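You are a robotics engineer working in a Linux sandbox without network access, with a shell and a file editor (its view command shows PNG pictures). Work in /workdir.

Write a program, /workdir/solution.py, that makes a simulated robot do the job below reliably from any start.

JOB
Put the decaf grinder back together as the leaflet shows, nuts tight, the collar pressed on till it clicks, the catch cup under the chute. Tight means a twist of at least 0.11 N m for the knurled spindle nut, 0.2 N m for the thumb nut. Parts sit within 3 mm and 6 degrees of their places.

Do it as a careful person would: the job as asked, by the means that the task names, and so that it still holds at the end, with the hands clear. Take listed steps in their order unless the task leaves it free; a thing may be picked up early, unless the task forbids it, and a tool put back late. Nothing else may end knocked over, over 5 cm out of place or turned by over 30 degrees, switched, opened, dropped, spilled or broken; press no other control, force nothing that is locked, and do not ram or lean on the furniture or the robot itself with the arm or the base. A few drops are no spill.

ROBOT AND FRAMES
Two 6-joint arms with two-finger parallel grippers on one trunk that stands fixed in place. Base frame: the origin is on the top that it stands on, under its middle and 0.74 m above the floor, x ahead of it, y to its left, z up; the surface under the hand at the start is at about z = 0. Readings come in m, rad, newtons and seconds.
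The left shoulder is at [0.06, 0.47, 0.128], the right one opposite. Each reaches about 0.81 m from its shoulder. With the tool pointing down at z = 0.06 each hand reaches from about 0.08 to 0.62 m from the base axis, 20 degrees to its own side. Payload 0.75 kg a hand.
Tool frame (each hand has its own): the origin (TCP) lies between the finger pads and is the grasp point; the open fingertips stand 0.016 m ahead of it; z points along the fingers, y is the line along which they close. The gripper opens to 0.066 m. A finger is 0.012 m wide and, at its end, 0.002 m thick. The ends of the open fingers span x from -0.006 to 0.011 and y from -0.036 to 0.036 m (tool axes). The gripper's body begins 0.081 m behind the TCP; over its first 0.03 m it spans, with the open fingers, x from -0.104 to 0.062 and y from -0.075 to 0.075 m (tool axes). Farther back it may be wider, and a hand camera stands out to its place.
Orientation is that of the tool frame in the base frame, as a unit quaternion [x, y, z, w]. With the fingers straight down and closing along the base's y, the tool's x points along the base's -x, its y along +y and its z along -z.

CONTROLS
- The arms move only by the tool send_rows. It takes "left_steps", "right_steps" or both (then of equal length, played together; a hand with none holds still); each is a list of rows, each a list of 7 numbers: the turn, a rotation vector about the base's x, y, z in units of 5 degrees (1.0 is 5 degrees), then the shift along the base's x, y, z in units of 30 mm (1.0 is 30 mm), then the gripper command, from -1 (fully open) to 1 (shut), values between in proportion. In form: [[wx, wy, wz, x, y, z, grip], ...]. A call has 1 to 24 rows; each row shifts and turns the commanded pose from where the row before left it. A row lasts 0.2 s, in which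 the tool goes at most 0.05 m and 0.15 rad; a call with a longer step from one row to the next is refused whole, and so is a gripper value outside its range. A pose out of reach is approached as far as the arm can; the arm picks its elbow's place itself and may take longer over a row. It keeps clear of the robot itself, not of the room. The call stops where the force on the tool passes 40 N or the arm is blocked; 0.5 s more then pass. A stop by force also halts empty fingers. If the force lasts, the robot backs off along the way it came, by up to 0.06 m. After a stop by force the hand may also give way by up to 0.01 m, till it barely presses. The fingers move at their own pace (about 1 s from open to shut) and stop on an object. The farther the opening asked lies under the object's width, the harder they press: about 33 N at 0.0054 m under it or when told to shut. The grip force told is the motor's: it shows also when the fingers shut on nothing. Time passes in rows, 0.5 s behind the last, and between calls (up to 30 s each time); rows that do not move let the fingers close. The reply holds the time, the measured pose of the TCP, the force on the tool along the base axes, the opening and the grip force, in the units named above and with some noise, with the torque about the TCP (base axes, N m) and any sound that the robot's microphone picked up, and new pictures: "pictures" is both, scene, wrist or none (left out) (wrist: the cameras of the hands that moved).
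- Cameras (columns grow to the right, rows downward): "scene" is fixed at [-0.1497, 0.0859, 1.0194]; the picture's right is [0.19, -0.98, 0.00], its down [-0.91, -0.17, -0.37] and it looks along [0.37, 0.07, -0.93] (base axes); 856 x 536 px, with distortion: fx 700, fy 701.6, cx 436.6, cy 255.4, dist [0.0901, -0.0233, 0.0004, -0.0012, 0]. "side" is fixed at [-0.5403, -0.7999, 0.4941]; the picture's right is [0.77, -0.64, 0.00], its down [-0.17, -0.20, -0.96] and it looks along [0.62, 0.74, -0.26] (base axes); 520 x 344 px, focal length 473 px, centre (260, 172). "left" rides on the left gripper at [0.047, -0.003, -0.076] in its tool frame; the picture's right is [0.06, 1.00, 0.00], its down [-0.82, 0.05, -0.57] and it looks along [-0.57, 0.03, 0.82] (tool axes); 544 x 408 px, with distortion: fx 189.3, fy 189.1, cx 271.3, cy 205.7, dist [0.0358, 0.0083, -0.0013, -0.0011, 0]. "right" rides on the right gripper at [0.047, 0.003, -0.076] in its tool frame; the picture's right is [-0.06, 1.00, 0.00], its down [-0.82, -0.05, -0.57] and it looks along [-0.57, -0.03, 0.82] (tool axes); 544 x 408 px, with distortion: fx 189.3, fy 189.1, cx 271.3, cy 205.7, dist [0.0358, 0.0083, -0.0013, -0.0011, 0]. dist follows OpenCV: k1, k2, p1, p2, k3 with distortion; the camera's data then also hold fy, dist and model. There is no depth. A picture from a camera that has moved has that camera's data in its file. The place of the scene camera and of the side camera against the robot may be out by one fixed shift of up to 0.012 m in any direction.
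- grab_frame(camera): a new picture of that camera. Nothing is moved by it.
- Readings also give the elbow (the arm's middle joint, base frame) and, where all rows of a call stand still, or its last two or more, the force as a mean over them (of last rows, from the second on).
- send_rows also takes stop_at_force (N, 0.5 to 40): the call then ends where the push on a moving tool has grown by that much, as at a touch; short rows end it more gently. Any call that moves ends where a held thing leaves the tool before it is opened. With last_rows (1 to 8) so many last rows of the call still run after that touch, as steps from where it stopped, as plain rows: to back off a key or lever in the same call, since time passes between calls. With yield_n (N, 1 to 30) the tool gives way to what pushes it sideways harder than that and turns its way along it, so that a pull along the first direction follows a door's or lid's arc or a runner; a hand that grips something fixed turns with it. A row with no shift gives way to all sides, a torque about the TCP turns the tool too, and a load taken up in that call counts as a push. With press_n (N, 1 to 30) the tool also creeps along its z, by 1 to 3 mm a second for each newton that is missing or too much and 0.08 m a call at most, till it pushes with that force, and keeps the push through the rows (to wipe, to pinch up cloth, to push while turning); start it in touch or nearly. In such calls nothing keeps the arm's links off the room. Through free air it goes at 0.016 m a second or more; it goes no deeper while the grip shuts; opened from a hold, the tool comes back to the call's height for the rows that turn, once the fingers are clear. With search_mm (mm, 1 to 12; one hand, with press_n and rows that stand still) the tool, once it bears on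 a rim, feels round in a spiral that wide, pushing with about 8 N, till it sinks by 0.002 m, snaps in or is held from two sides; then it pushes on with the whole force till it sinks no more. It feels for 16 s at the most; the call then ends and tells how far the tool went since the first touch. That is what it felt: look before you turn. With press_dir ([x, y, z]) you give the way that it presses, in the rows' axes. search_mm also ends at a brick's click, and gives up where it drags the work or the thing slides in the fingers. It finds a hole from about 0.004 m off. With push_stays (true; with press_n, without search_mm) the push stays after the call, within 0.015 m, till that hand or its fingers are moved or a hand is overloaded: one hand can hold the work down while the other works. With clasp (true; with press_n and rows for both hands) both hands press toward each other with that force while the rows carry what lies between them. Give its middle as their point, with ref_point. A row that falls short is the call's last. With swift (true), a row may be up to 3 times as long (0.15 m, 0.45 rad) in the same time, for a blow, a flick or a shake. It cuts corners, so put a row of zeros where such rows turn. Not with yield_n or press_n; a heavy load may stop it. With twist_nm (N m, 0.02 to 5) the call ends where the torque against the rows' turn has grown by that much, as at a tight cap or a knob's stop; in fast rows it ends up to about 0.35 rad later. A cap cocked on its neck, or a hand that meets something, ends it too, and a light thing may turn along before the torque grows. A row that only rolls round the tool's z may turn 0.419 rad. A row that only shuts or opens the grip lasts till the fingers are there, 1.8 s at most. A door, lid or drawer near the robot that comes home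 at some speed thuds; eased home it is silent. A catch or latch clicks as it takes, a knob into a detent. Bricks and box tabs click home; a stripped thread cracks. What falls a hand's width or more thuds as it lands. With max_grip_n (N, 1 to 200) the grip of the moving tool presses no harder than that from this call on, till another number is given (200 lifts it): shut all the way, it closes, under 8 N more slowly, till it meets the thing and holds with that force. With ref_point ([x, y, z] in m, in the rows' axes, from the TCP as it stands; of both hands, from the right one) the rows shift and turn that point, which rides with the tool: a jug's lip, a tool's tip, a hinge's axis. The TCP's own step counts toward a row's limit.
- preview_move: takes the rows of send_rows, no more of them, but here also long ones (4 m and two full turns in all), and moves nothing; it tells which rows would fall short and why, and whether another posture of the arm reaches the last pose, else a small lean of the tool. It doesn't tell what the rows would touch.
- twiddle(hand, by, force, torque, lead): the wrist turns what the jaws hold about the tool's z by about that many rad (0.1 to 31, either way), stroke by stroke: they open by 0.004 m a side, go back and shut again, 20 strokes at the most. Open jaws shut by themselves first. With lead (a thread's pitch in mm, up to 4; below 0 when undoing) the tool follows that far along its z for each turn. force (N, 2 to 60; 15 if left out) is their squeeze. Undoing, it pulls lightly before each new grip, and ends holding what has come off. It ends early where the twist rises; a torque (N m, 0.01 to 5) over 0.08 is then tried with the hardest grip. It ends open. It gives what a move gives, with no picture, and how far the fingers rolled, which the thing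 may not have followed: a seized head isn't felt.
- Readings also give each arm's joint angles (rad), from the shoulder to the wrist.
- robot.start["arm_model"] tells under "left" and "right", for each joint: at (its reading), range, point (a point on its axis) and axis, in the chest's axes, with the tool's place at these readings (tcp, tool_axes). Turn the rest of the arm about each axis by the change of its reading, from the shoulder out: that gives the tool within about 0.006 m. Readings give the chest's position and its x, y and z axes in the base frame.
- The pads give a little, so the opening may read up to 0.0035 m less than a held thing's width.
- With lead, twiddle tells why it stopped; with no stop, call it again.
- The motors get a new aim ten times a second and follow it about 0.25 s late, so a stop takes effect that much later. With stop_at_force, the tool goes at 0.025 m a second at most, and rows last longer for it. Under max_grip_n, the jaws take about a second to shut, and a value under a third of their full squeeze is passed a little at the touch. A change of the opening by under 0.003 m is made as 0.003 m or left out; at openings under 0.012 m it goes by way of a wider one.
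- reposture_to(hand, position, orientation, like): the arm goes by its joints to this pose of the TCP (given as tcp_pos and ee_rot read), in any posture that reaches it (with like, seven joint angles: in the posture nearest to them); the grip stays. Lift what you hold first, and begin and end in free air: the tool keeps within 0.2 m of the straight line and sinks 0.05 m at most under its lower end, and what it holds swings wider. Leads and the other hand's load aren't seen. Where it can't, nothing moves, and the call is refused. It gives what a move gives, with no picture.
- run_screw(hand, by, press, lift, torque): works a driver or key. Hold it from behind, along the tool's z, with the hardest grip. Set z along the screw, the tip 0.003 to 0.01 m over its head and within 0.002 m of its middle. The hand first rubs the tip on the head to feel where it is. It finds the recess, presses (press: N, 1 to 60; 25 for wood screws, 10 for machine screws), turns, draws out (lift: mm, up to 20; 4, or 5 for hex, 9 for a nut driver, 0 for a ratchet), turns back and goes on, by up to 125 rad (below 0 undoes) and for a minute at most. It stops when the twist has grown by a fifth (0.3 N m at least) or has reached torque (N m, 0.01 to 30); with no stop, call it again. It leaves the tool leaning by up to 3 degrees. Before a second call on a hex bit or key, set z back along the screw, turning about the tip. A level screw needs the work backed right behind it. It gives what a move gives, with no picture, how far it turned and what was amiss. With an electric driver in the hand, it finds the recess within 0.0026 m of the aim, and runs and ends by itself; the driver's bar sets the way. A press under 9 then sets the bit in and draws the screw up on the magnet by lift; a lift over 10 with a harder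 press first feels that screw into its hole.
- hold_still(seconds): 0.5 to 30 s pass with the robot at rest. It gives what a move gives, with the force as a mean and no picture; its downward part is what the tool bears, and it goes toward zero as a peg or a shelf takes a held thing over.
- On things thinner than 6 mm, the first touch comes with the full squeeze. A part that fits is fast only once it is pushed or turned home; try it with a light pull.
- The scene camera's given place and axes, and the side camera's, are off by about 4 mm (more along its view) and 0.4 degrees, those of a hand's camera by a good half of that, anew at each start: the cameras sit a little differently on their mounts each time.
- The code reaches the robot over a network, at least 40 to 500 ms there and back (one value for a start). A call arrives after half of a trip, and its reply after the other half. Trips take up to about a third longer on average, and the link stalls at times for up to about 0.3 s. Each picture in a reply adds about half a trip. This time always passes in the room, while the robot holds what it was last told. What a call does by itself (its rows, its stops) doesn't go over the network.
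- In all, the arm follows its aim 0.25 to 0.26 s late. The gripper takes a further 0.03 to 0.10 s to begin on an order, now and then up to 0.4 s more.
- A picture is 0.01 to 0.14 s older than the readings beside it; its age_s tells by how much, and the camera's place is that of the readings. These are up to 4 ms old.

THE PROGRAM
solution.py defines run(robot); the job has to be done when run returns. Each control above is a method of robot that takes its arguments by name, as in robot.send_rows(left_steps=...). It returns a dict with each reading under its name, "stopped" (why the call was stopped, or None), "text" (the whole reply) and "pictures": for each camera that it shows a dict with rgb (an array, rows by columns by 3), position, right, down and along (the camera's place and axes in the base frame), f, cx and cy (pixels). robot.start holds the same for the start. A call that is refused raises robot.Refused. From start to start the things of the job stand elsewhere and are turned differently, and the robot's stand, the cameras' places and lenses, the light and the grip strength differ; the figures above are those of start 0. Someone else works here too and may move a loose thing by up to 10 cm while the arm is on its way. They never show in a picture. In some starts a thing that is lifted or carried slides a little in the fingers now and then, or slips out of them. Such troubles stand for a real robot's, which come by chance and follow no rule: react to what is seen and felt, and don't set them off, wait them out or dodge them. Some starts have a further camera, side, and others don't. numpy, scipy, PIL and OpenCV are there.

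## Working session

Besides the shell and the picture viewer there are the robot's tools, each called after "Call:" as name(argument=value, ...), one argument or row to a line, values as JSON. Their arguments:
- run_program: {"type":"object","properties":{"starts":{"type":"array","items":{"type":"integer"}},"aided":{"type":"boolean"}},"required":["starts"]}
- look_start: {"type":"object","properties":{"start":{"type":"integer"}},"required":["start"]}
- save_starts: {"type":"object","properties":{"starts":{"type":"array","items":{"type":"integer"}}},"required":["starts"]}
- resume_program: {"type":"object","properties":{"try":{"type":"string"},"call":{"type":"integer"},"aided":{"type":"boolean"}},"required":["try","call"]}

Start 0 reads:
t: 0.0
left_tcp_pos: [0.2626, 0.3264, 0.3705]
left_ee_rot: [0.0, 1.0, 0.003, -0.003]
left_wrist_force: [0.4, -0.8, -0.2]
left_wrist_torque: [-0.01, -0.04, 0.0]
left_opening: 0.066
left_grip_force: 0.0
left_joint angles: [0.618, -0.251, 0.0, 1.347, 0.0, 2.053, 0.616]
left_elbow: [0.046, 0.48, 0.4331]
right_tcp_pos: [0.29, -0.0138, 0.2492]
right_ee_rot: [-0.001, 1.0, -0.006, -0.003]
right_wrist_force: [0.0, 0.0, -0.8]
right_wrist_torque: [0.02, -0.03, 0.0]
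right_opening: 0.066
right_grip_force: 0.0
right_joint angles: [1.105, 0.78, 0.0, 0.269, 0.0, 2.107, 1.103]
right_elbow: [0.174, -0.2439, 0.299]
chest position: [-0.0001, 0.0001, 0.1279]
chest axes: [[1.0, 0.0004, 0.0], [-0.0004, 1.0, 0.0], [0.0, 0.0, 1.0]]
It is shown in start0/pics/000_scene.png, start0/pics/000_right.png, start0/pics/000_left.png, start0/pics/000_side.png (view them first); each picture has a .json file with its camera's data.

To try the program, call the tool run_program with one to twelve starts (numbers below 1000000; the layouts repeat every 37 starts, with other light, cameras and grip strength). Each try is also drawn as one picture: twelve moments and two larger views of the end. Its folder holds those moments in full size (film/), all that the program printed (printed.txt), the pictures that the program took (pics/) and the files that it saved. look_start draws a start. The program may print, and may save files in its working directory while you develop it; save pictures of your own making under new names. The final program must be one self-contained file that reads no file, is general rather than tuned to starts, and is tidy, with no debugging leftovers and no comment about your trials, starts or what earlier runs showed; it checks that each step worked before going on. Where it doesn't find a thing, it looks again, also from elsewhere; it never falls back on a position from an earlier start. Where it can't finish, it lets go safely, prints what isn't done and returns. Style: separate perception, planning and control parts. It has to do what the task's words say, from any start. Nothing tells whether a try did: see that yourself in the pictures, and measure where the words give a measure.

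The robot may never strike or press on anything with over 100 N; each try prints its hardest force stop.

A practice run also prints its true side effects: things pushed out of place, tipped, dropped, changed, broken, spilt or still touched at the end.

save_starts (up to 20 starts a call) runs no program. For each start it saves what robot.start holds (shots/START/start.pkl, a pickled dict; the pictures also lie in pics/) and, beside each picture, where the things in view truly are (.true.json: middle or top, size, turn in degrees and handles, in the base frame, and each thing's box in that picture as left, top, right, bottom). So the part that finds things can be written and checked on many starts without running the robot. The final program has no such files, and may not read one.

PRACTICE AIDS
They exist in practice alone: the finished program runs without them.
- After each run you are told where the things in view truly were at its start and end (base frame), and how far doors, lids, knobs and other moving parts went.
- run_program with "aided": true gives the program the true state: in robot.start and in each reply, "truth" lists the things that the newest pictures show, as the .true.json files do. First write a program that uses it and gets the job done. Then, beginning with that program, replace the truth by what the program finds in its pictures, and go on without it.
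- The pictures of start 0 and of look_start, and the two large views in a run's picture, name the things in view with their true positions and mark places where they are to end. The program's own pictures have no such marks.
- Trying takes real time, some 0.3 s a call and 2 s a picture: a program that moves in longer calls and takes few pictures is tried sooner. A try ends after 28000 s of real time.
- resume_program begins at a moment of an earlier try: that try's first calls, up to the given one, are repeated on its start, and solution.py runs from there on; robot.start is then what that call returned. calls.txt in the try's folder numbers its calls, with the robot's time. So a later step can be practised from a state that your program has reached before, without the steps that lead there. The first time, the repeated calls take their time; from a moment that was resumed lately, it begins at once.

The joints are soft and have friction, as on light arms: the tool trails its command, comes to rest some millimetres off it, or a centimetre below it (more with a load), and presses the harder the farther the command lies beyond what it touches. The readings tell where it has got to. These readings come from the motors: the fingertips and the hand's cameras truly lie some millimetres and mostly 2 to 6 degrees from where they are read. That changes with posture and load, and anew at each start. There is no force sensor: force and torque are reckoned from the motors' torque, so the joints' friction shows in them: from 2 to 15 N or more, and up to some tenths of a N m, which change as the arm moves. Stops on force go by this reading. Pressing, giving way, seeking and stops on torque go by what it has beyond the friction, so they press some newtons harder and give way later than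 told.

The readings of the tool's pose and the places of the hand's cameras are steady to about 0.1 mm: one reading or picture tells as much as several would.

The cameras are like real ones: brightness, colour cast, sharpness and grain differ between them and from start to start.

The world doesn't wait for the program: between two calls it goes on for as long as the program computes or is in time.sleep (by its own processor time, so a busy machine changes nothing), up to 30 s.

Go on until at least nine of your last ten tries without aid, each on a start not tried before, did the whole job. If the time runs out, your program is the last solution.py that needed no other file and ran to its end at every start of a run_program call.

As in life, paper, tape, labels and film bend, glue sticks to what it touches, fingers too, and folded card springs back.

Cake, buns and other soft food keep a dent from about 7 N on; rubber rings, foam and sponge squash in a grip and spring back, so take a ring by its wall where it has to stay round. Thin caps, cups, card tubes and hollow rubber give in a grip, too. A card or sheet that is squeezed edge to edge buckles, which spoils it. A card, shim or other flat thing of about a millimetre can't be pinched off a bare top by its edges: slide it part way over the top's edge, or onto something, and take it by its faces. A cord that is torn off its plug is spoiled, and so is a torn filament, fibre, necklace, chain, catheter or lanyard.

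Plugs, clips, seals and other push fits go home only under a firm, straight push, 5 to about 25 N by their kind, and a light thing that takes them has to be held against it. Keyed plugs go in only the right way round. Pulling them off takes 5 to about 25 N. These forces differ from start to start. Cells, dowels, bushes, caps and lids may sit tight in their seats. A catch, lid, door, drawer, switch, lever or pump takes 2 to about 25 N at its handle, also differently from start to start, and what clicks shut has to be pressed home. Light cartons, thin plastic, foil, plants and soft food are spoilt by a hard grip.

```bash
cd /workdir; ls -laR . | head -60; nproc; free -g; python3 -c "import cv2, scipy, numpy; print(cv2.__version__, scipy.__version__, numpy.__version__)"; pip list 2>/dev/null
```

```text
.:
total 16
drwxr-xr-x  4 agent agent 4096 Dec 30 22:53 .
drwxr-xr-x 22 root  root  4096 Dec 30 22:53 ..
drwxr-xr-x  2 agent agent 4096 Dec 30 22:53 pics
drwxr-xr-x  3 agent agent 4096 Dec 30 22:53 start0

./pics:
total 8
drwxr-xr-x 2 agent agent 4096 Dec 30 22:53 .
drwxr-xr-x 4 agent agent 4096 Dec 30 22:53 ..

./start0:
total 12
drwxr-xr-x 3 agent agent 4096 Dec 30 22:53 .
drwxr-xr-x 4 agent agent 4096 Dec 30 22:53 ..
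drwxr-xr-x 2 agent agent 4096 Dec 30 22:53 pics

./start0/pics:
total 1432
drwxr-xr-x 2 agent agent   4096 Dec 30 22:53 .
drwxr-xr-x 3 agent agent   4096 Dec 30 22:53 ..
-rw-r--r-- 1 agent agent    277 Jan  1  1970 000_left.json
-rw-r--r-- 1 agent agent 329106 Jan  1  1970 000_left.png
-rw-r--r-- 1 agent agent    279 Jan  1  1970 000_right.json
-rw-r--r-- 1 agent agent 271453 Jan  1  1970 000_right.png
-rw-r--r-- 1 agent agent    277 Jan  1  1970 000_scene.json
-rw-r--r-- 1 agent agent 543406 Jan  1  1970 000_scene.png
-rw-r--r-- 1 agent agent    199 Jan  1  1970 000_side.json
-rw-r--r-- 1 agent agent 287677 Jan  1  1970 000_side.png
2
               total        used        free      shared  buff/cache   available
Mem:               3           0           3           0           0           3
Swap:              0           0           0
4.12.0 1.16.1 2.3.5
```

View /workdir/start0/pics/000_scene.png

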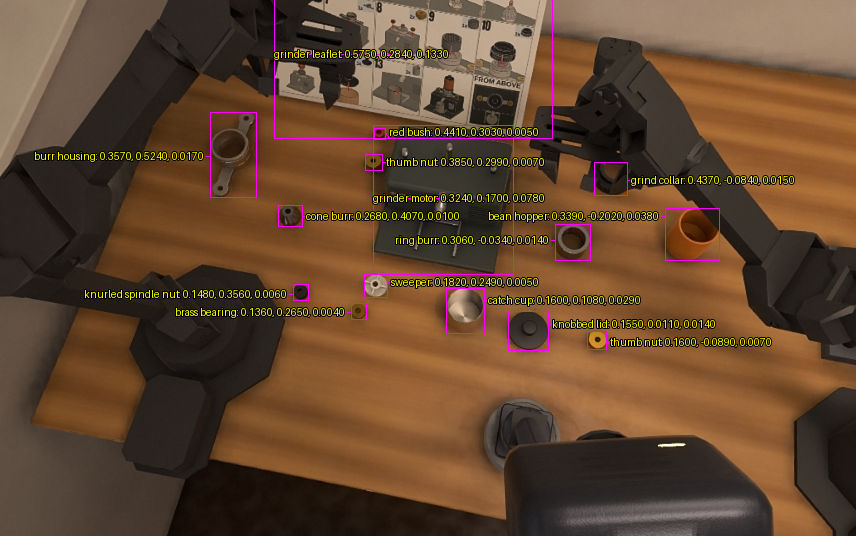

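View /workdir/start0/pics/000_right.png

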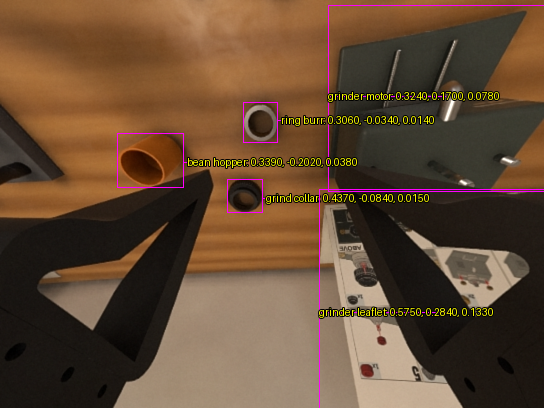

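View /workdir/start0/pics/000_left.png

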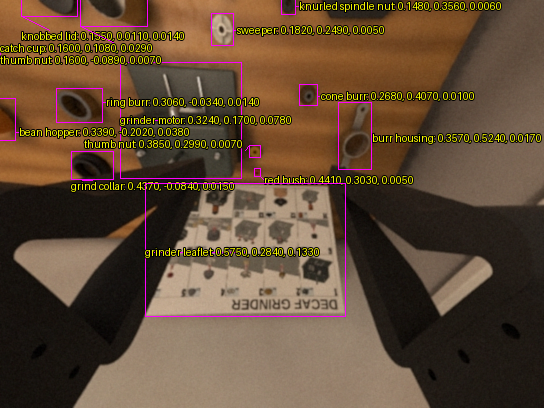

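View /workdir/start0/pics/000_side.png

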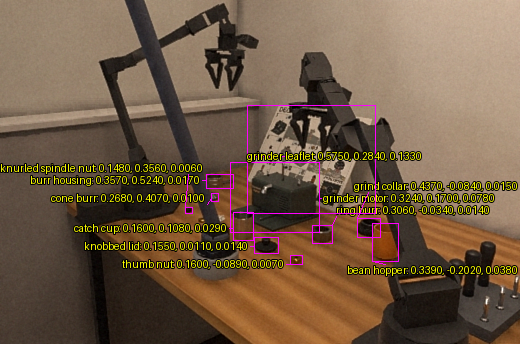

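Call:
save_starts(
  starts=[0,1,2,3,4,5,6,7,8,9,10,11,12,13,14,15,16,17,18,19],
)

```text
shots/0: start.pkl, pics/000_scene.true.json, pics/000_right.true.json, pics/000_left.true.json, pics/000_side.true.json
shots/1: start.pkl, pics/000_scene.true.json, pics/000_right.true.json, pics/000_left.true.json, pics/000_side.true.json
shots/2: start.pkl, pics/000_scene.true.json, pics/000_right.true.json, pics/000_left.true.json, pics/000_side.true.json
shots/3: start.pkl, pics/000_scene.true.json, pics/000_right.true.json, pics/000_left.true.json, pics/000_side.true.json
shots/4: start.pkl, pics/000_scene.true.json, pics/000_right.true.json, pics/000_left.true.json, pics/000_side.true.json
shots/5: start.pkl, pics/000_scene.true.json, pics/000_right.true.json, pics/000_left.true.json, pics/000_side.true.json
shots/6: start.pkl, pics/000_scene.true.json, pics/000_right.true.json, pics/000_left.true.json, pics/000_side.true.json
shots/7: start.pkl, pics/000_scene.true.json, pics/000_right.true.json, pics/000_left.true.json, pics/000_side.true.json
shots/8: start.pkl, pics/000_scene.true.json, pics/000_right.true.json, pics/000_left.true.json, pics/000_side.true.json
shots/9: start.pkl, pics/000_scene.true.json, pics/000_right.true.json, pics/000_left.true.json, pics/000_side.true.json
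shots/10: start.pkl, pics/000_scene.true.json, pics/000_right.true.json, pics/000_left.true.json, pics/000_side.true.json
shots/11: start.pkl, pics/000_scene.true.json, pics/000_right.true.json, pics/000_left.true.json, pics/000_side.true.json
shots/12: start.pkl, pics/000_scene.true.json, pics/000_right.true.json, pics/000_left.true.json, pics/000_side.true.json
shots/13: start.pkl, pics/000_scene.true.json, pics/000_right.true.json, pics/000_left.true.json, pics/000_side.true.json
shots/14: start.pkl, pics/000_scene.true.json, pics/000_right.true.json, pics/000_left.true.json, pics/000_side.true.json
shots/15: start.pkl, pics/000_scene.true.json, pics/000_right.true.json, pics/000_left.true.json, pics/000_side.true.json
shots/16: start.pkl, pics/000_scene.true.json, pics/000_right.true.json, pics/000_left.true.json, pics/000_side.true.json
shots/17: start.pkl, pics/000_scene.true.json, pics/000_right.true.json, pics/000_left.true.json, pics/000_side.true.json
shots/18: start.pkl, pics/000_scene.true.json, pics/000_right.true.json, pics/000_left.true.json, pics/000_side.true.json
shots/19: start.pkl, pics/000_scene.true.json, pics/000_right.true.json, pics/000_left.true.json, pics/000_side.true.json
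```

```bash
cd /workdir; cat start0/pics/*.json; ls -R shots | head -40
```

```text
{"position": [0.2155, 0.3236, 0.4461], "right": [-0.0597, 0.9983, 0.0054], "down": [0.8199, 0.0459, 0.5708], "along": [0.5695, 0.0385, -0.8211], "f": 189.3, "cx": 271.3, "cy": 205.7, "fy": 189.1, "dist": [0.0358, 0.0083, -0.0013, -0.0011, 0], "model": "radial", "age_s": 0.049}{"position": [0.2433, -0.0106, 0.3256], "right": [0.0591, 0.9981, -0.0125], "down": [0.8199, -0.0414, 0.5711], "along": [0.5695, -0.044, -0.8208], "f": 189.3, "cx": 271.3, "cy": 205.7, "fy": 189.1, "dist": [0.0358, 0.0083, -0.0013, -0.0011, 0], "model": "radial", "age_s": 0.021}{"position": [-0.1497, 0.0859, 1.0194], "right": [0.1858, -0.9826, 0.0], "down": [-0.9118, -0.1724, -0.3726], "along": [0.3661, 0.0692, -0.928], "f": 700.0, "cx": 436.6, "cy": 255.4, "fy": 701.6, "dist": [0.0901, -0.0233, 0.0004, -0.0012, 0], "model": "radial", "age_s": 0.018}{"position": [-0.5403, -0.7999, 0.4941], "right": [0.7675, -0.641, 0.0], "down": [-0.1696, -0.2031, -0.9644], "along": [0.6182, 0.7402, -0.2646], "f": 472.6, "cx": 260.0, "cy": 172.0, "age_s": 0.044}shots:
0
1
10
11
12
13
14
15
16
17
18
19
2
3
4
5
6
7
8
9

shots/0:
pics
start.pkl

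shots/0/pics:
000_left.json
000_left.png
000_left.true.json
000_right.json
000_right.png
000_right.true.json
000_scene.json
000_scene.png
000_scene.true.json
000_side.json
000_side.png
000_side.true.json
```

Call:
save_starts(
  starts=[20,21,22,23,24,25,26,27,28,29,30,31,32,33,34,35,36,37,38,39],
)

```text
shots/20: start.pkl, pics/000_scene.true.json, pics/000_right.true.json, pics/000_left.true.json, pics/000_side.true.json
shots/21: start.pkl, pics/000_scene.true.json, pics/000_right.true.json, pics/000_left.true.json, pics/000_side.true.json
shots/22: start.pkl, pics/000_scene.true.json, pics/000_right.true.json, pics/000_left.true.json, pics/000_side.true.json
shots/23: start.pkl, pics/000_scene.true.json, pics/000_right.true.json, pics/000_left.true.json, pics/000_side.true.json
shots/24: start.pkl, pics/000_scene.true.json, pics/000_right.true.json, pics/000_left.true.json, pics/000_side.true.json
shots/25: start.pkl, pics/000_scene.true.json, pics/000_right.true.json, pics/000_left.true.json, pics/000_side.true.json
shots/26: start.pkl, pics/000_scene.true.json, pics/000_right.true.json, pics/000_left.true.json, pics/000_side.true.json
shots/27: start.pkl, pics/000_scene.true.json, pics/000_right.true.json, pics/000_left.true.json, pics/000_side.true.json
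shots/28: start.pkl, pics/000_scene.true.json, pics/000_right.true.json, pics/000_left.true.json, pics/000_side.true.json
shots/29: start.pkl, pics/000_scene.true.json, pics/000_right.true.json, pics/000_left.true.json, pics/000_side.true.json
shots/30: start.pkl, pics/000_scene.true.json, pics/000_right.true.json, pics/000_left.true.json, pics/000_side.true.json
shots/31: start.pkl, pics/000_scene.true.json, pics/000_right.true.json, pics/000_left.true.json, pics/000_side.true.json
shots/32: start.pkl, pics/000_scene.true.json, pics/000_right.true.json, pics/000_left.true.json, pics/000_side.true.json
shots/33: start.pkl, pics/000_scene.true.json, pics/000_right.true.json, pics/000_left.true.json, pics/000_side.true.json
shots/34: start.pkl, pics/000_scene.true.json, pics/000_right.true.json, pics/000_left.true.json, pics/000_side.true.json
shots/35: start.pkl, pics/000_scene.true.json, pics/000_right.true.json, pics/000_left.true.json, pics/000_side.true.json
shots/36: start.pkl, pics/000_scene.true.json, pics/000_right.true.json, pics/000_left.true.json, pics/000_side.true.json
shots/37: start.pkl, pics/000_scene.true.json, pics/000_right.true.json, pics/000_left.true.json, pics/000_side.true.json
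shots/38: start.pkl, pics/000_scene.true.json, pics/000_right.true.json, pics/000_left.true.json, pics/000_side.true.json
shots/39: start.pkl, pics/000_scene.true.json, pics/000_right.true.json, pics/000_left.true.json, pics/000_side.true.json
```

```bash
cd /workdir; python3 -c "
import json,pickle
d=json.load(open('shots/0/pics/000_scene.true.json'))
for x in d: print(x) if not isinstance(d,dict) else print(x,d[x])
s=pickle.load(open('shots/0/start.pkl','rb'))
for k,v in s.items():
    if k=='pictures': print({c:{a:(b if a!='rgb' else b.shape) for a,b in p.items()} for c,p in v.items()})
    else: print(k,v)
"
```

```text
time_s 0.0
things [{'name': 'grinder motor', 'centre': [0.324, 0.17, 0.078], 'size': [0.19, 0.182, 0.155], 'yaw': -90.0, 'tilt': 0, 'foot_top_z': [0.0, 0.155], 'box': [373, 125, 513, 274]}, {'name': 'brass bearing', 'centre': [0.136, 0.265, 0.004], 'size': [0.022, 0.021, 0.008], 'yaw': 5.0, 'tilt': 0, 'foot_top_z': [0.0, 0.008], 'box': [351, 303, 366, 319]}, {'name': 'sweeper', 'centre': [0.182, 0.249, 0.005], 'size': [0.035, 0.034, 0.009], 'yaw': 85.0, 'tilt': 0, 'foot_top_z': [0.0, 0.009], 'box': [364, 274, 387, 297]}, {'name': 'cone burr', 'centre': [0.268, 0.407, 0.01], 'size': [0.035, 0.033, 0.02], 'yaw': 144.0, 'tilt': 0, 'foot_top_z': [0.0, 0.02], 'box': [278, 205, 302, 226]}, {'name': 'red bush', 'centre': [0.441, 0.303, 0.005], 'size': [0.018, 0.017, 0.009], 'yaw': -165.0, 'tilt': 0, 'foot_top_z': [0.0, 0.009], 'box': [374, 128, 385, 139]}, {'name': 'burr housing', 'centre': [0.357, 0.524, 0.017], 'size': [0.157, 0.057, 0.034], 'yaw': -1.0, 'tilt': 0, 'foot_top_z': [0.0, 0.034], 'box': [210, 112, 256, 197]}, {'name': 'ring burr', 'centre': [0.306, -0.034, 0.014], 'size': [0.049, 0.048, 0.028], 'yaw': -81.0, 'tilt': 0, 'foot_top_z': [0.0, 0.028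], 'box': [555, 224, 590, 260]}, {'name': 'bean hopper', 'centre': [0.339, -0.202, 0.038], 'size': [0.058, 0.057, 0.075], 'yaw': -71.0, 'tilt': 0, 'foot_top_z': [0.0, 0.075], 'box': [665, 208, 719, 260]}, {'name': 'knobbed lid', 'centre': [0.155, 0.011, 0.014], 'size': [0.058, 0.058, 0.028], 'yaw': 133.0, 'tilt': 0, 'foot_top_z': [0.0, 0.028], 'box': [508, 311, 548, 350]}, {'name': 'catch cup', 'centre': [0.16, 0.108, 0.029], 'size': [0.052, 0.052, 0.058], 'yaw': 67.0, 'tilt': 0, 'foot_top_z': [0.0, 0.058], 'box': [446, 288, 484, 333]}, {'name': 'knurled spindle nut', 'centre': [0.148, 0.356, 0.006], 'size': [0.021, 0.02, 0.012], 'yaw': -105.0, 'tilt': 0, 'foot_top_z': [0.0, 0.012], 'box': [293, 284, 308, 300]}, {'name': 'thumb nut', 'centre': [0.385, 0.299, 0.007], 'size': [0.026, 0.025, 0.014], 'yaw': 158.0, 'tilt': 0, 'foot_top_z': [0.0, 0.014], 'box': [365, 154, 382, 170]}, {'name': 'thumb nut', 'centre': [0.16, -0.089, 0.007], 'size': [0.026, 0.025, 0.014], 'yaw': 51.0, 'tilt': 0, 'foot_top_z': [0.0, 0.014], 'box': [587, 331, 606, 349]}, {'name': 'grind collar', 'centre': [0.437, -0.084, 0.015], 'size': [0.065, 0.065, 0.03], 'yaw': -80.0, 'tilt': 0, 'foot_top_z': [0.0, 0.03], 'box': [594, 162, 627, 195]}, {'name': 'grinder leaflet', 'centre': [0.575, 0.284, 0.133], 'size': [0.42, 0.193, 0.265], 'yaw': -90.0, 'tilt': 0, 'foot_top_z': [0.0, 0.265], 'box': [274, -27, 552, 138]}]
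stopped None
text t: 0.0
left_tcp_pos: [0.2626, 0.3264, 0.3705]
left_ee_rot: [0.0, 1.0, 0.003, -0.003]
left_wrist_force: [0.4, -0.8, -0.2]
left_wrist_torque: [-0.01, -0.04, 0.0]
left_opening: 0.066
left_grip_force: 0.0
left_joint angles: [0.618, -0.251, 0.0, 1.347, 0.0, 2.053, 0.616]
left_elbow: [0.046, 0.48, 0.4331]
right_tcp_pos: [0.29, -0.0138, 0.2492]
right_ee_rot: [-0.001, 1.0, -0.006, -0.003]
right_wrist_force: [0.0, 0.0, -0.8]
right_wrist_torque: [0.02, -0.03, 0.0]
right_opening: 0.066
right_grip_force: 0.0
right_joint angles: [1.105, 0.78, 0.0, 0.269, 0.0, 2.107, 1.103]
right_elbow: [0.174, -0.2439, 0.299]
chest position: [-0.0001, 0.0001, 0.1279]
chest axes: [[1.0, 0.0004, 0.0], [-0.0004, 1.0, 0.0], [0.0, 0.0, 1.0]]
t 0.0
left_tcp_pos [0.2626, 0.3264, 0.3705]
left_ee_rot [0.0, 1.0, 0.003, -0.003]
left_wrist_force [0.4, -0.8, -0.2]
left_wrist_torque [-0.01, -0.04, 0.0]
left_opening 0.066
left_grip_force 0.0
left_joint angles [0.618, -0.251, 0.0, 1.347, 0.0, 2.053, 0.616]
left_elbow [0.046, 0.48, 0.4331]
right_tcp_pos [0.29, -0.0138, 0.2492]
right_ee_rot [-0.001, 1.0, -0.006, -0.003]
right_wrist_force [0.0, 0.0, -0.8]
right_wrist_torque [0.02, -0.03, 0.0]
right_opening 0.066
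right_grip_force 0.0
right_joint angles [1.105, 0.78, 0.0, 0.269, 0.0, 2.107, 1.103]
right_elbow [0.174, -0.2439, 0.299]
chest position [-0.0001, 0.0001, 0.1279]
chest axes [[1.0, 0.0004, 0.0], [-0.0004, 1.0, 0.0], [0.0, 0.0, 1.0]]
{'scene': {'position': array([-0.1497,  0.0859,  1.0194]), 'right': array([ 0.1858, -0.9826,  0.    ]), 'down': array([-0.9118, -0.1724, -0.3726]), 'along': array([ 0.3661,  0.0692, -0.928 ]), 'f': 700.0, 'cx': 436.6, 'cy': 255.4, 'fy': 701.6, 'dist': array([ 0.0901, -0.0233,  0.0004, -0.0012,  0.    ]), 'model': 'radial', 'age_s': 0.018, 'rgb': (536, 856, 3)}, 'right': {'position': array([ 0.2433, -0.0106,  0.3256]), 'right': array([ 0.0591,  0.9981, -0.0125]), 'down': array([ 0.8199, -0.0414,  0.5711]), 'along': array([ 0.5695, -0.044 , -0.8208]), 'f': 189.3, 'cx': 271.3, 'cy': 205.7, 'fy': 189.1, 'dist': array([ 0.0358,  0.0083, -0.0013, -0.0011,  0.    ]), 'model': 'radial', 'age_s': 0.021, 'rgb': (408, 544, 3)}, 'left': {'position': array([0.2155, 0.3236, 0.4461]), 'right': array([-0.0597,  0.9983,  0.0054]), 'down': array([0.8199, 0.0459, 0.5708]), 'along': array([ 0.5695,  0.0385, -0.8211]), 'f': 189.3, 'cx': 271.3, 'cy': 205.7, 'fy': 189.1, 'dist': array([ 0.0358,  0.0083, -0.0013, -0.0011,  0.    ]), 'model': 'radial', 'age_s': 0.049, 'rgb': (408, 544, 3)}, 'side': {'position': array([-0.5403, -0.7999,  0.4941]), 'right': array([ 0.7675, -0.641 ,  0.    ]), 'down': array([-0.1696, -0.2031, -0.9644]), 'along': array([ 0.6182,  0.7402, -0.2646]), 'f': 472.6, 'cx': 260.0, 'cy': 172.0, 'age_s': 0.044, 'rgb': (344, 520, 3)}}
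arm_model {'left': {'at': [0.61732, -0.25168, 0.0, 1.34827, -0.00035, 2.05286, 0.6168], 'range': [[-3.05433, 3.05433], [-1.81514, 1.22173], [0.0, 0.0], [0.03491, 3.10669], [-3.05433, 3.05433], [-1.8326, 2.19911], [-3.05433, 3.05433]], 'point': [[0.06, 0.47, -0.048], [0.06, 0.47, 0.0], [0.06, 0.47, 0.0], [0.0461, 0.4799, 0.3054], [0.1912, 0.3769, 0.3967], [0.2638, 0.3254, 0.4424], [0.2631, 0.3259, 0.3377]], 'axis': [[0.0, 0.0, -1.0], [0.5788, 0.8154, 0.0], [0.0, 0.0, 0.0], [0.5788, 0.8154, 0.0], [-0.7255, 0.515, -0.4566], [0.5787, 0.8155, 0.0003], [0.0062, -0.0048, 1.0]], 'slides': [False, False, False, False, False, False, False], 'tcp': [0.2626, 0.3263, 0.2427], 'tool_axes': [[-1.0, -0.0004, 0.0054], [-0.0004, 1.0, 0.0048], [-0.0054, 0.0048, -1.0]]}, 'right': {'at': [1.1041, 0.78034, 0.0, 0.26843, 0.00035, 2.10626, 1.10235], 'range': [[-3.05433, 3.05433], [-1.81514, 1.22173], [0.0, 0.0], [0.03491, 3.10669], [-3.05433, 3.05433], [-1.8326, 2.19911], [-3.05433, 3.05433]], 'point': [[0.06, -0.47, -0.048], [0.06, -0.47, 0.0], [0.06, -0.47, 0.0], [0.174, -0.2437, 0.1713], [0.252, -0.0889, 0.2711], [0.291, -0.0115, 0.3209], [0.2904, -0.0127, 0.2162]], 'axis': [[0.0, 0.0, 1.0], [-0.893, 0.45, 0.0], [0.0, 0.0, 0.0], [-0.893, 0.45, 0.0], [0.3901, 0.7741, 0.4987], [-0.8931, 0.4498, 0.0004], [-0.0064, -0.0119, -0.9999]], 'slides': [False, False, False, False, False, False, False], 'tcp': [0.2898, -0.0139, 0.1212], 'tool_axes': [[-1.0, -0.001, 0.0056], [-0.0011, 0.9999, -0.0118], [-0.0056, -0.0119, -0.9999]]}}
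```

```bash
cd /workdir; mkdir -p dev/v; cat > dev/mont.py <<'E'
import cv2,numpy as np,sys
def mont(ims,cols,scale=1.0,labels=None):
    ims=[cv2.resize(i,None,fx=scale,fy=scale,interpolation=cv2.INTER_AREA if scale<1 else cv2.INTER_CUBIC) for i in ims]
    h=max(i.shape[0] for i in ims);w=max(i.shape[1] for i in ims)
    rows=(len(ims)+cols-1)//cols
    out=np.zeros((rows*h,cols*w,3),np.uint8)
    for k,i in enumerate(ims):
        if i.ndim==2:i=cv2.cvtColor(i,cv2.COLOR_GRAY2BGR)
        i=i.copy()
        if labels: cv2.putText(i,str(labels[k]),(3,14),0,0.5,(0,255,0),1)
        out[k//cols*h:k//cols*h+i.shape[0],k%cols*w:k%cols*w+i.shape[1]]=i
    return out
if __name__=='__main__':
    out,cols,scale=sys.argv[1],int(sys.argv[2]),float(sys.argv[3])
    fs=sys.argv[4:]
    cv2.imwrite(out,mont([cv2.imread(f) for f in fs],cols,scale,[f.split('/')[1]+' '+f.split('/')[-1][:-4] for f in fs]))
E
python3 dev/mont.py dev/v/a.png 2 1 shots/{0,1,2,3,4,5}/pics/000_scene.png
python3 - <<'E'
import json,glob
for s in range(40):
    d=json.load(open(f'/workdir/shots/{s}/pics/000_scene.true.json'))
    c=json.load(open(f'/workdir/shots/{s}/pics/000_scene.json'))
    m=[t for t in d['things'] if 'motor' in t['name'] or 'leaflet' in t['name']]
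    print(s,len(d['things']),c['position'],c['f'],[(t['centre'],t['size'],t['yaw']) for t in m])
E
```

```text
0 15 [-0.1497, 0.0859, 1.0194] 700.0 [([0.324, 0.17, 0.078], [0.19, 0.182, 0.155], -90.0), ([0.575, 0.284, 0.133], [0.42, 0.193, 0.265], -90.0)]
1 16 [-0.0715, 0.1069, 1.1032] 592.5 [([0.392, 0.181, 0.078], [0.19, 0.182, 0.155], -94.0), ([0.619, 0.29, 0.133], [0.42, 0.193, 0.265], -90.0)]
2 16 [-0.1853, -0.0923, 1.3976] 731.4 [([0.342, 0.158, 0.078], [0.19, 0.182, 0.155], -90.0), ([0.612, 0.364, 0.133], [0.42, 0.193, 0.265], -90.0)]
3 16 [0.2589, 0.299, 1.1095] 479.9 [([0.38, 0.175, 0.078], [0.19, 0.182, 0.155], -87.0), ([0.625, 0.287, 0.133], [0.42, 0.193, 0.265], -91.0)]
4 16 [0.5938, -0.4792, 0.7763] 613.5 [([0.376, 0.157, 0.078], [0.19, 0.182, 0.155], -104.0), ([0.615, 0.299, 0.133], [0.42, 0.193, 0.265], -92.0)]
5 16 [0.2058, -0.0819, 1.1845] 639.2 [([0.387, 0.181, 0.078], [0.19, 0.182, 0.155], -89.0)]
6 16 [0.0462, 0.1014, 1.1468] 631.9 [([0.395, 0.17, 0.078], [0.19, 0.182, 0.155], -91.0), ([0.628, 0.295, 0.133], [0.42, 0.193, 0.265], -89.0)]
7 16 [0.5258, 0.0452, 1.0871] 731.4 [([0.414, 0.125, 0.078], [0.19, 0.182, 0.155], 89.0), ([0.63, 0.261, 0.133], [0.42, 0.193, 0.265], -90.0)]
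8 16 [-0.1982, 0.2706, 1.3954] 731.4 [([0.341, 0.187, 0.078], [0.19, 0.182, 0.155], -98.0), ([0.566, 0.299, 0.133], [0.42, 0.193, 0.265], -89.0)]
9 16 [0.0483, -0.0921, 1.1344] 702.9 [([0.313, 0.128, 0.078], [0.19, 0.182, 0.155], -6.0)]
10 16 [0.1665, -0.021, 1.4345] 664.9 [([0.386, 0.152, 0.078], [0.19, 0.182, 0.155], 95.0), ([0.614, 0.273, 0.133], [0.42, 0.193, 0.265], -89.0)]
11 16 [-0.243, 0.2136, 1.4539] 731.4 [([0.324, 0.21, 0.078], [0.19, 0.182, 0.155], 161.0)]
12 16 [0.1342, -0.0588, 1.2168] 584.9 [([0.333, 0.283, 0.078], [0.19, 0.182, 0.155], 97.0)]
13 15 [0.0811, -0.0574, 1.0889] 567.3 [([0.365, 0.067, 0.078], [0.19, 0.182, 0.155], -92.0), ([0.615, 0.191, 0.133], [0.42, 0.193, 0.265], -90.0)]
14 16 [-0.0937, 0.1926, 1.4545] 731.4 [([0.384, 0.152, 0.078], [0.19, 0.182, 0.155], -91.0), ([0.598, 0.326, 0.133], [0.42, 0.193, 0.265], -92.0)]
15 16 [-0.0022, 0.434, 1.0635] 489.2 [([0.391, 0.074, 0.078], [0.19, 0.182, 0.155], 109.0)]
16 16 [0.067, -0.0297, 1.0045] 568.1 [([0.202, 0.055, 0.078], [0.19, 0.182, 0.155], -88.0), ([0.606, 0.305, 0.133], [0.42, 0.193, 0.265], -93.0)]
17 16 [-0.0404, -0.0965, 1.1387] 731.4 [([0.357, 0.177, 0.078], [0.19, 0.182, 0.155], 85.0), ([0.603, 0.244, 0.133], [0.42, 0.193, 0.265], -90.0)]
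18 16 [-0.2195, 0.0551, 1.3872] 731.4 [([0.319, 0.118, 0.078], [0.19, 0.182, 0.155], -93.0), ([0.557, 0.268, 0.133], [0.42, 0.193, 0.265], -93.0)]
19 16 [0.0658, 0.2859, 1.0323] 603.6 [([0.337, 0.214, 0.078], [0.19, 0.182, 0.155], -87.0), ([0.565, 0.338, 0.133], [0.42, 0.193, 0.265], -88.0)]
20 16 [0.0634, 0.2023, 1.1029] 731.4 [([0.38, 0.182, 0.078], [0.19, 0.182, 0.155], -94.0), ([0.617, 0.271, 0.133], [0.42, 0.193, 0.265], -88.0)]
21 16 [-0.0712, -0.1592, 1.1259] 628.6 [([0.399, 0.188, 0.078], [0.19, 0.182, 0.155], -85.0)]
22 16 [0.0095, 0.1364, 1.1526] 591.9 [([0.31, 0.128, 0.078], [0.19, 0.182, 0.155], -5.0)]
23 16 [0.3021, 0.1943, 1.1802] 683.5 [([0.398, 0.17, 0.078], [0.19, 0.182, 0.155], -92.0)]
24 16 [-0.0571, 0.0826, 1.4121] 731.4 [([0.387, 0.161, 0.078], [0.19, 0.182, 0.155], -104.0), ([0.63, 0.302, 0.133], [0.42, 0.193, 0.265], -90.0)]
25 16 [0.0353, 0.1504, 1.1249] 717.3 [([0.34, 0.217, 0.078], [0.19, 0.182, 0.155], -91.0), ([0.572, 0.298, 0.133], [0.42, 0.193, 0.265], -87.0)]
26 15 [0.3892, 0.3204, 1.4637] 731.4 [([0.309, 0.172, 0.078], [0.19, 0.182, 0.155], -92.0), ([0.572, 0.279, 0.133], [0.42, 0.193, 0.265], -92.0)]
27 16 [0.2314, 0.039, 1.0924] 570.1 [([0.371, 0.183, 0.078], [0.19, 0.182, 0.155], 82.0), ([0.615, 0.275, 0.133], [0.42, 0.193, 0.265], -94.0)]
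28 16 [0.4301, -0.0409, 1.401] 731.4 [([0.367, 0.137, 0.078], [0.19, 0.182, 0.155], -88.0), ([0.605, 0.311, 0.133], [0.42, 0.193, 0.265], -89.0)]
29 16 [0.0274, -0.0276, 1.1682] 655.4 [([0.407, 0.235, 0.078], [0.19, 0.182, 0.155], -92.0)]
30 16 [0.0317, 0.0149, 1.1822] 627.5 [([0.312, 0.18, 0.078], [0.19, 0.182, 0.155], 10.0)]
31 16 [-0.066, 0.1118, 1.1111] 666.5 [([0.391, 0.152, 0.078], [0.19, 0.182, 0.155], -5.0), ([0.629, 0.317, 0.133], [0.42, 0.193, 0.265], -91.0)]
32 16 [0.243, 0.1737, 1.1156] 538.0 [([0.382, 0.188, 0.078], [0.19, 0.182, 0.155], 178.0), ([0.616, 0.377, 0.133], [0.42, 0.193, 0.265], -88.0)]
33 16 [0.2135, -0.0867, 1.437] 671.3 [([0.378, 0.172, 0.078], [0.19, 0.182, 0.155], -19.0), ([0.618, 0.25, 0.133], [0.42, 0.193, 0.265], -91.0)]
34 16 [-0.0597, -0.1157, 1.1647] 605.3 [([0.369, 0.15, 0.078], [0.19, 0.182, 0.155], -84.0)]
35 16 [-0.1197, -0.0954, 1.3965] 731.4 [([0.387, 0.097, 0.078], [0.19, 0.182, 0.155], -93.0), ([0.603, 0.31, 0.133], [0.42, 0.193, 0.265], -89.0)]
36 16 [0.0071, 0.0732, 1.0512] 668.9 [([0.39, 0.095, 0.078], [0.19, 0.182, 0.155], 85.0), ([0.623, 0.257, 0.133], [0.42, 0.193, 0.265], -89.0)]
37 16 [-0.069, 0.0577, 1.1466] 688.4 [([0.324, 0.17, 0.078], [0.19, 0.182, 0.155], -90.0)]
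38 16 [0.0462, 0.4615, 1.061] 731.4 [([0.392, 0.181, 0.078], [0.19, 0.182, 0.155], -94.0), ([0.619, 0.29, 0.133], [0.42, 0.193, 0.265], -90.0)]
39 16 [-0.0248, 0.2373, 1.1635] 637.4 [([0.342, 0.158, 0.078], [0.19, 0.182, 0.155], -90.0)]
```

View /workdir/dev/v/a.png

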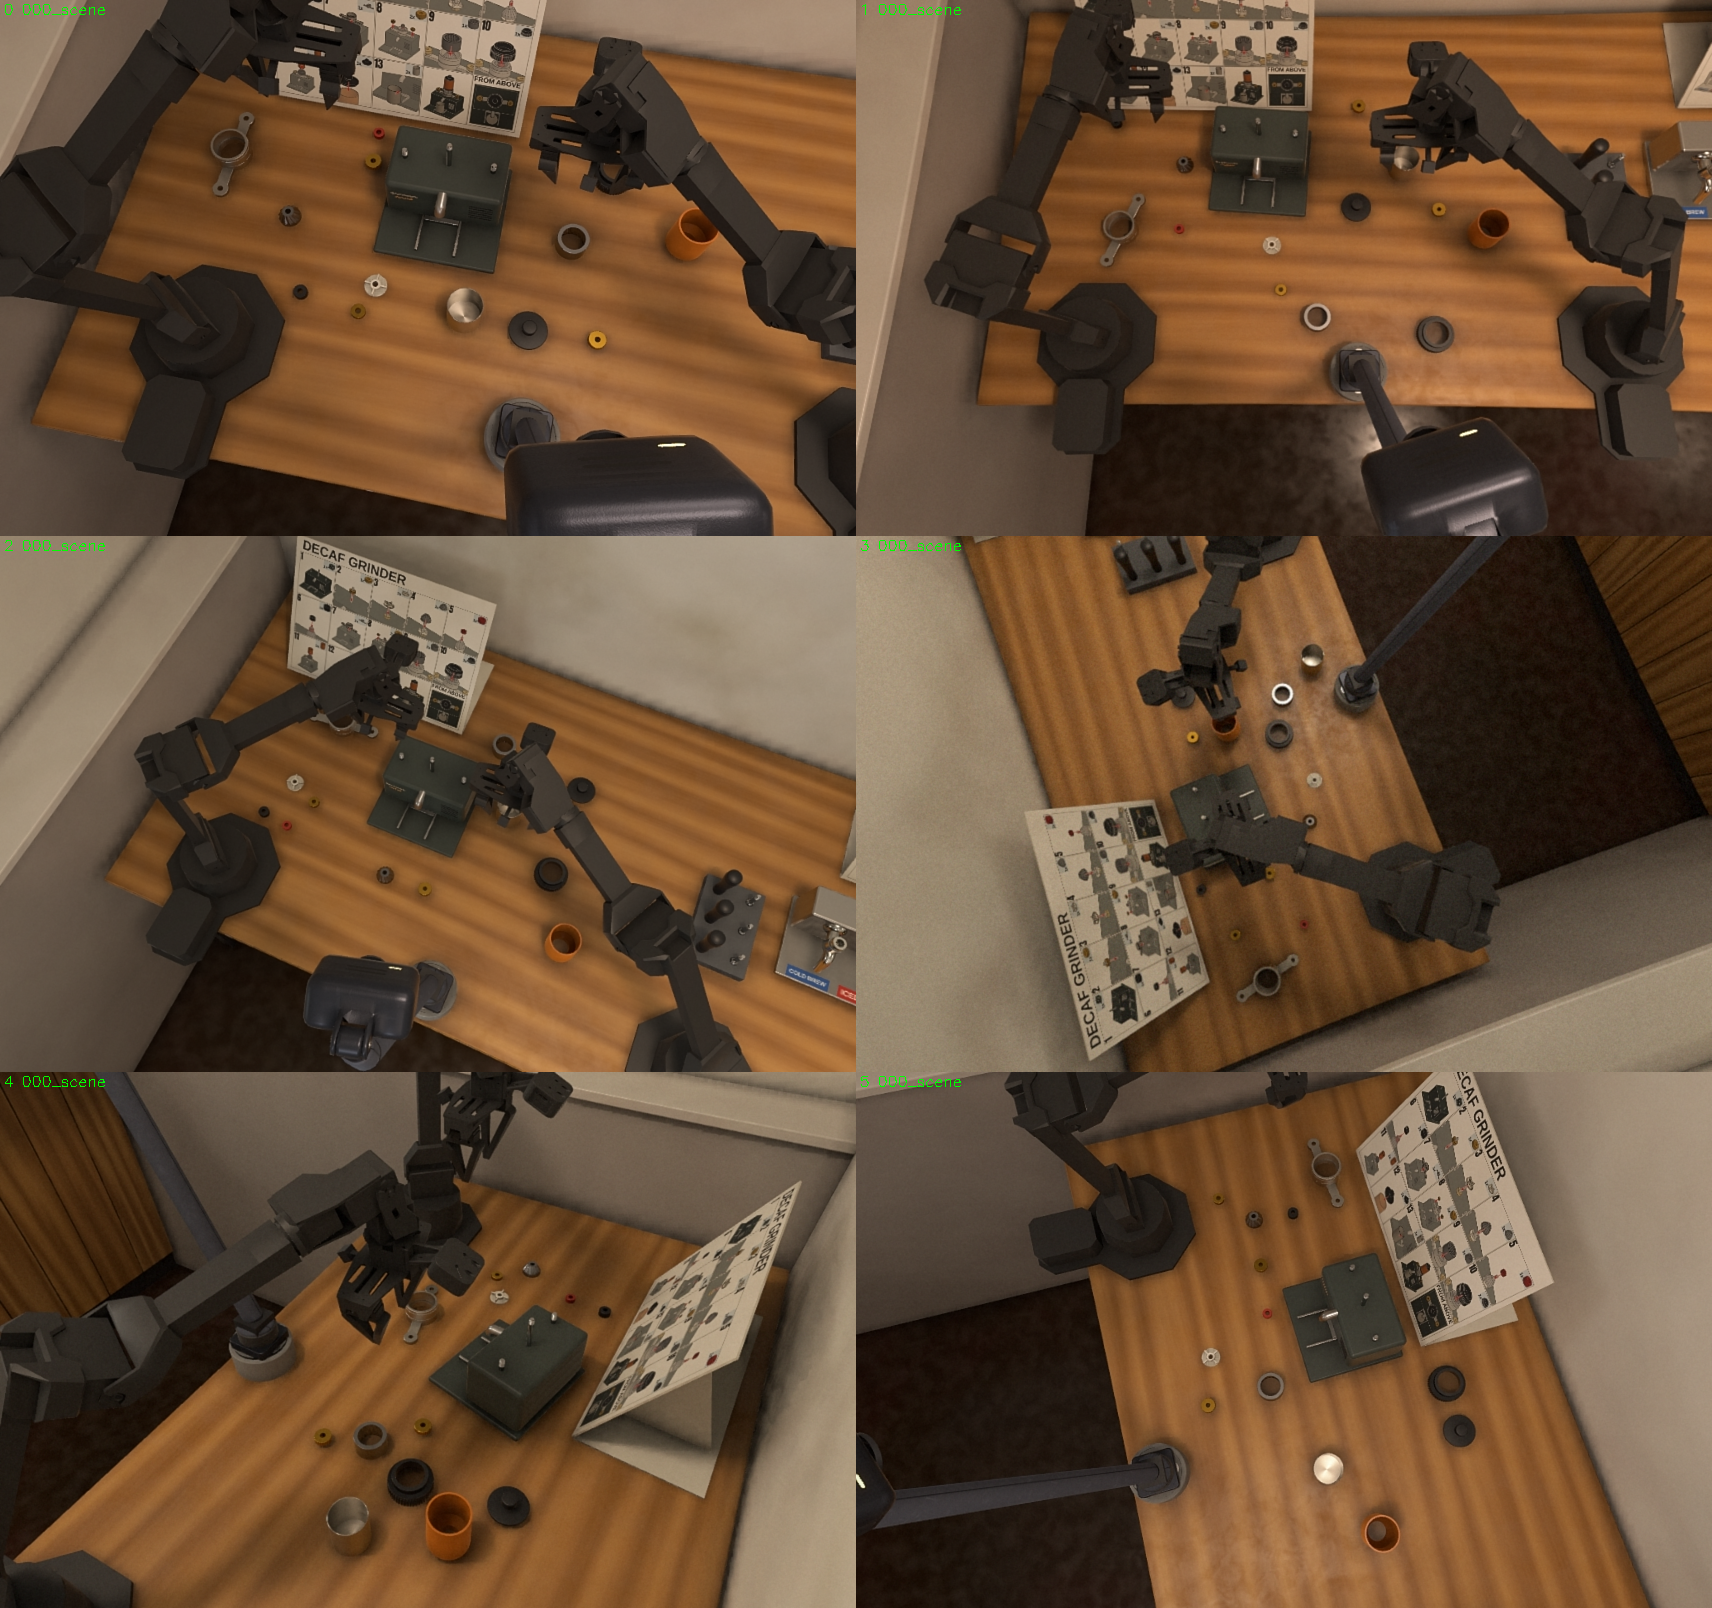

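```bash
cd /workdir; python3 - <<'E'
import json,glob,collections,numpy as np
allt=collections.defaultdict(list)
for s in range(37):
    th={}
    for f in glob.glob(f'/workdir/shots/{s}/pics/*.true.json'):
        d=json.load(open(f))
        for t in d['things']:
            th[(t['name'],tuple(t['centre']))]=t
    for t in th.values(): allt[t['name']].append((s,t))
for n,l in allt.items():
    c=np.array([t['centre'] for s,t in l]); z=np.array([t['size'] for s,t in l])
    print(n,len(l),'min',c.min(0),'max',c.max(0),'size',z.min(0),z.max(0),set(t['tilt'] for s,t in l), set(k for s,t in l for k in t))
import matplotlib
E
ls shots/*/pics/000_side.png | wc -l
python3 dev/mont.py dev/v/a.png 4 0.55 shots/{6,7,8,9,10,11,12,13,14,15,16,17,22,30,31,32}/pics/000_scene.png
```

```text
grinder motor 37 min [0.202 0.055 0.078] max [0.414 0.283 0.078] size [0.19  0.182 0.155] [0.19  0.182 0.155] {0} {'centre', 'box', 'size', 'foot_top_z', 'tilt', 'name', 'yaw'}
brass bearing 37 min [0.12  0.027 0.004] max [0.471 0.607 0.004] size [0.022 0.021 0.008] [0.022 0.021 0.008] {0} {'centre', 'box', 'size', 'foot_top_z', 'tilt', 'name', 'yaw'}
sweeper 37 min [0.098 0.076 0.005] max [0.411 0.569 0.005] size [0.035 0.034 0.009] [0.035 0.034 0.009] {0} {'centre', 'box', 'size', 'foot_top_z', 'tilt', 'name', 'yaw'}
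cone burr 37 min [ 0.103 -0.024  0.01 ] max [0.543 0.541 0.01 ] size [0.035 0.033 0.02 ] [0.035 0.033 0.02 ] {0} {'centre', 'box', 'size', 'foot_top_z', 'tilt', 'name', 'yaw'}
red bush 36 min [0.058 0.056 0.005] max [0.441 0.585 0.005] size [0.018 0.017 0.009] [0.018 0.017 0.009] {0} {'centre', 'box', 'size', 'foot_top_z', 'tilt', 'name', 'yaw'}
burr housing 37 min [0.149 0.095 0.017] max [0.477 0.602 0.017] size [0.157 0.057 0.034] [0.157 0.057 0.034] {0} {'centre', 'box', 'size', 'foot_top_z', 'tilt', 'name', 'yaw'}
ring burr 37 min [ 0.097 -0.268  0.014] max [0.549 0.372 0.014] size [0.049 0.048 0.028] [0.049 0.048 0.028] {0} {'centre', 'box', 'size', 'foot_top_z', 'tilt', 'name', 'yaw'}
bean hopper 37 min [ 0.122 -0.266  0.038] max [0.636 0.119 0.038] size [0.058 0.057 0.075] [0.058 0.057 0.075] {0} {'centre', 'box', 'size', 'foot_top_z', 'tilt', 'name', 'yaw'}
knobbed lid 37 min [ 0.099 -0.257  0.014] max [0.587 0.16  0.014] size [0.058 0.058 0.028] [0.058 0.058 0.028] {0} {'centre', 'box', 'size', 'foot_top_z', 'tilt', 'name', 'yaw'}
catch cup 37 min [ 0.072 -0.323  0.029] max [0.604 0.195 0.029] size [0.052 0.052 0.058] [0.052 0.052 0.058] {0} {'centre', 'box', 'size', 'foot_top_z', 'tilt', 'name', 'yaw'}
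knurled spindle nut 36 min [0.048 0.171 0.006] max [0.491 0.564 0.006] size [0.021 0.02  0.012] [0.021 0.02  0.012] {0} {'centre', 'box', 'size', 'foot_top_z', 'tilt', 'name', 'yaw'}
thumb nut 74 min [ 0.039 -0.249  0.007] max [0.603 0.368 0.007] size [0.026 0.025 0.014] [0.026 0.025 0.014] {0} {'centre', 'box', 'size', 'foot_top_z', 'tilt', 'name', 'yaw'}
grind collar 37 min [ 0.069 -0.246  0.015] max [0.587 0.093 0.015] size [0.065 0.065 0.03 ] [0.065 0.065 0.03 ] {0} {'centre', 'box', 'size', 'foot_top_z', 'tilt', 'name', 'yaw'}
grinder leaflet 26 min [0.557 0.191 0.133] max [0.63  0.377 0.133] size [0.42  0.193 0.265] [0.42  0.193 0.265] {0} {'centre', 'box', 'size', 'foot_top_z', 'tilt', 'name', 'yaw'}
tap handle 47 min [ 0.275 -0.48   0.07 ] max [ 0.395 -0.33   0.07 ] size [0.029 0.029 0.092] [0.029 0.029 0.092] {0} {'centre', 'size', 'foot_top_z', 'tilt', 'name', 'yaw'}
40Traceback (most recent call last):
  File "<stdin>", line 13, in <module>
ModuleNotFoundError: No module named 'matplotlib'
```

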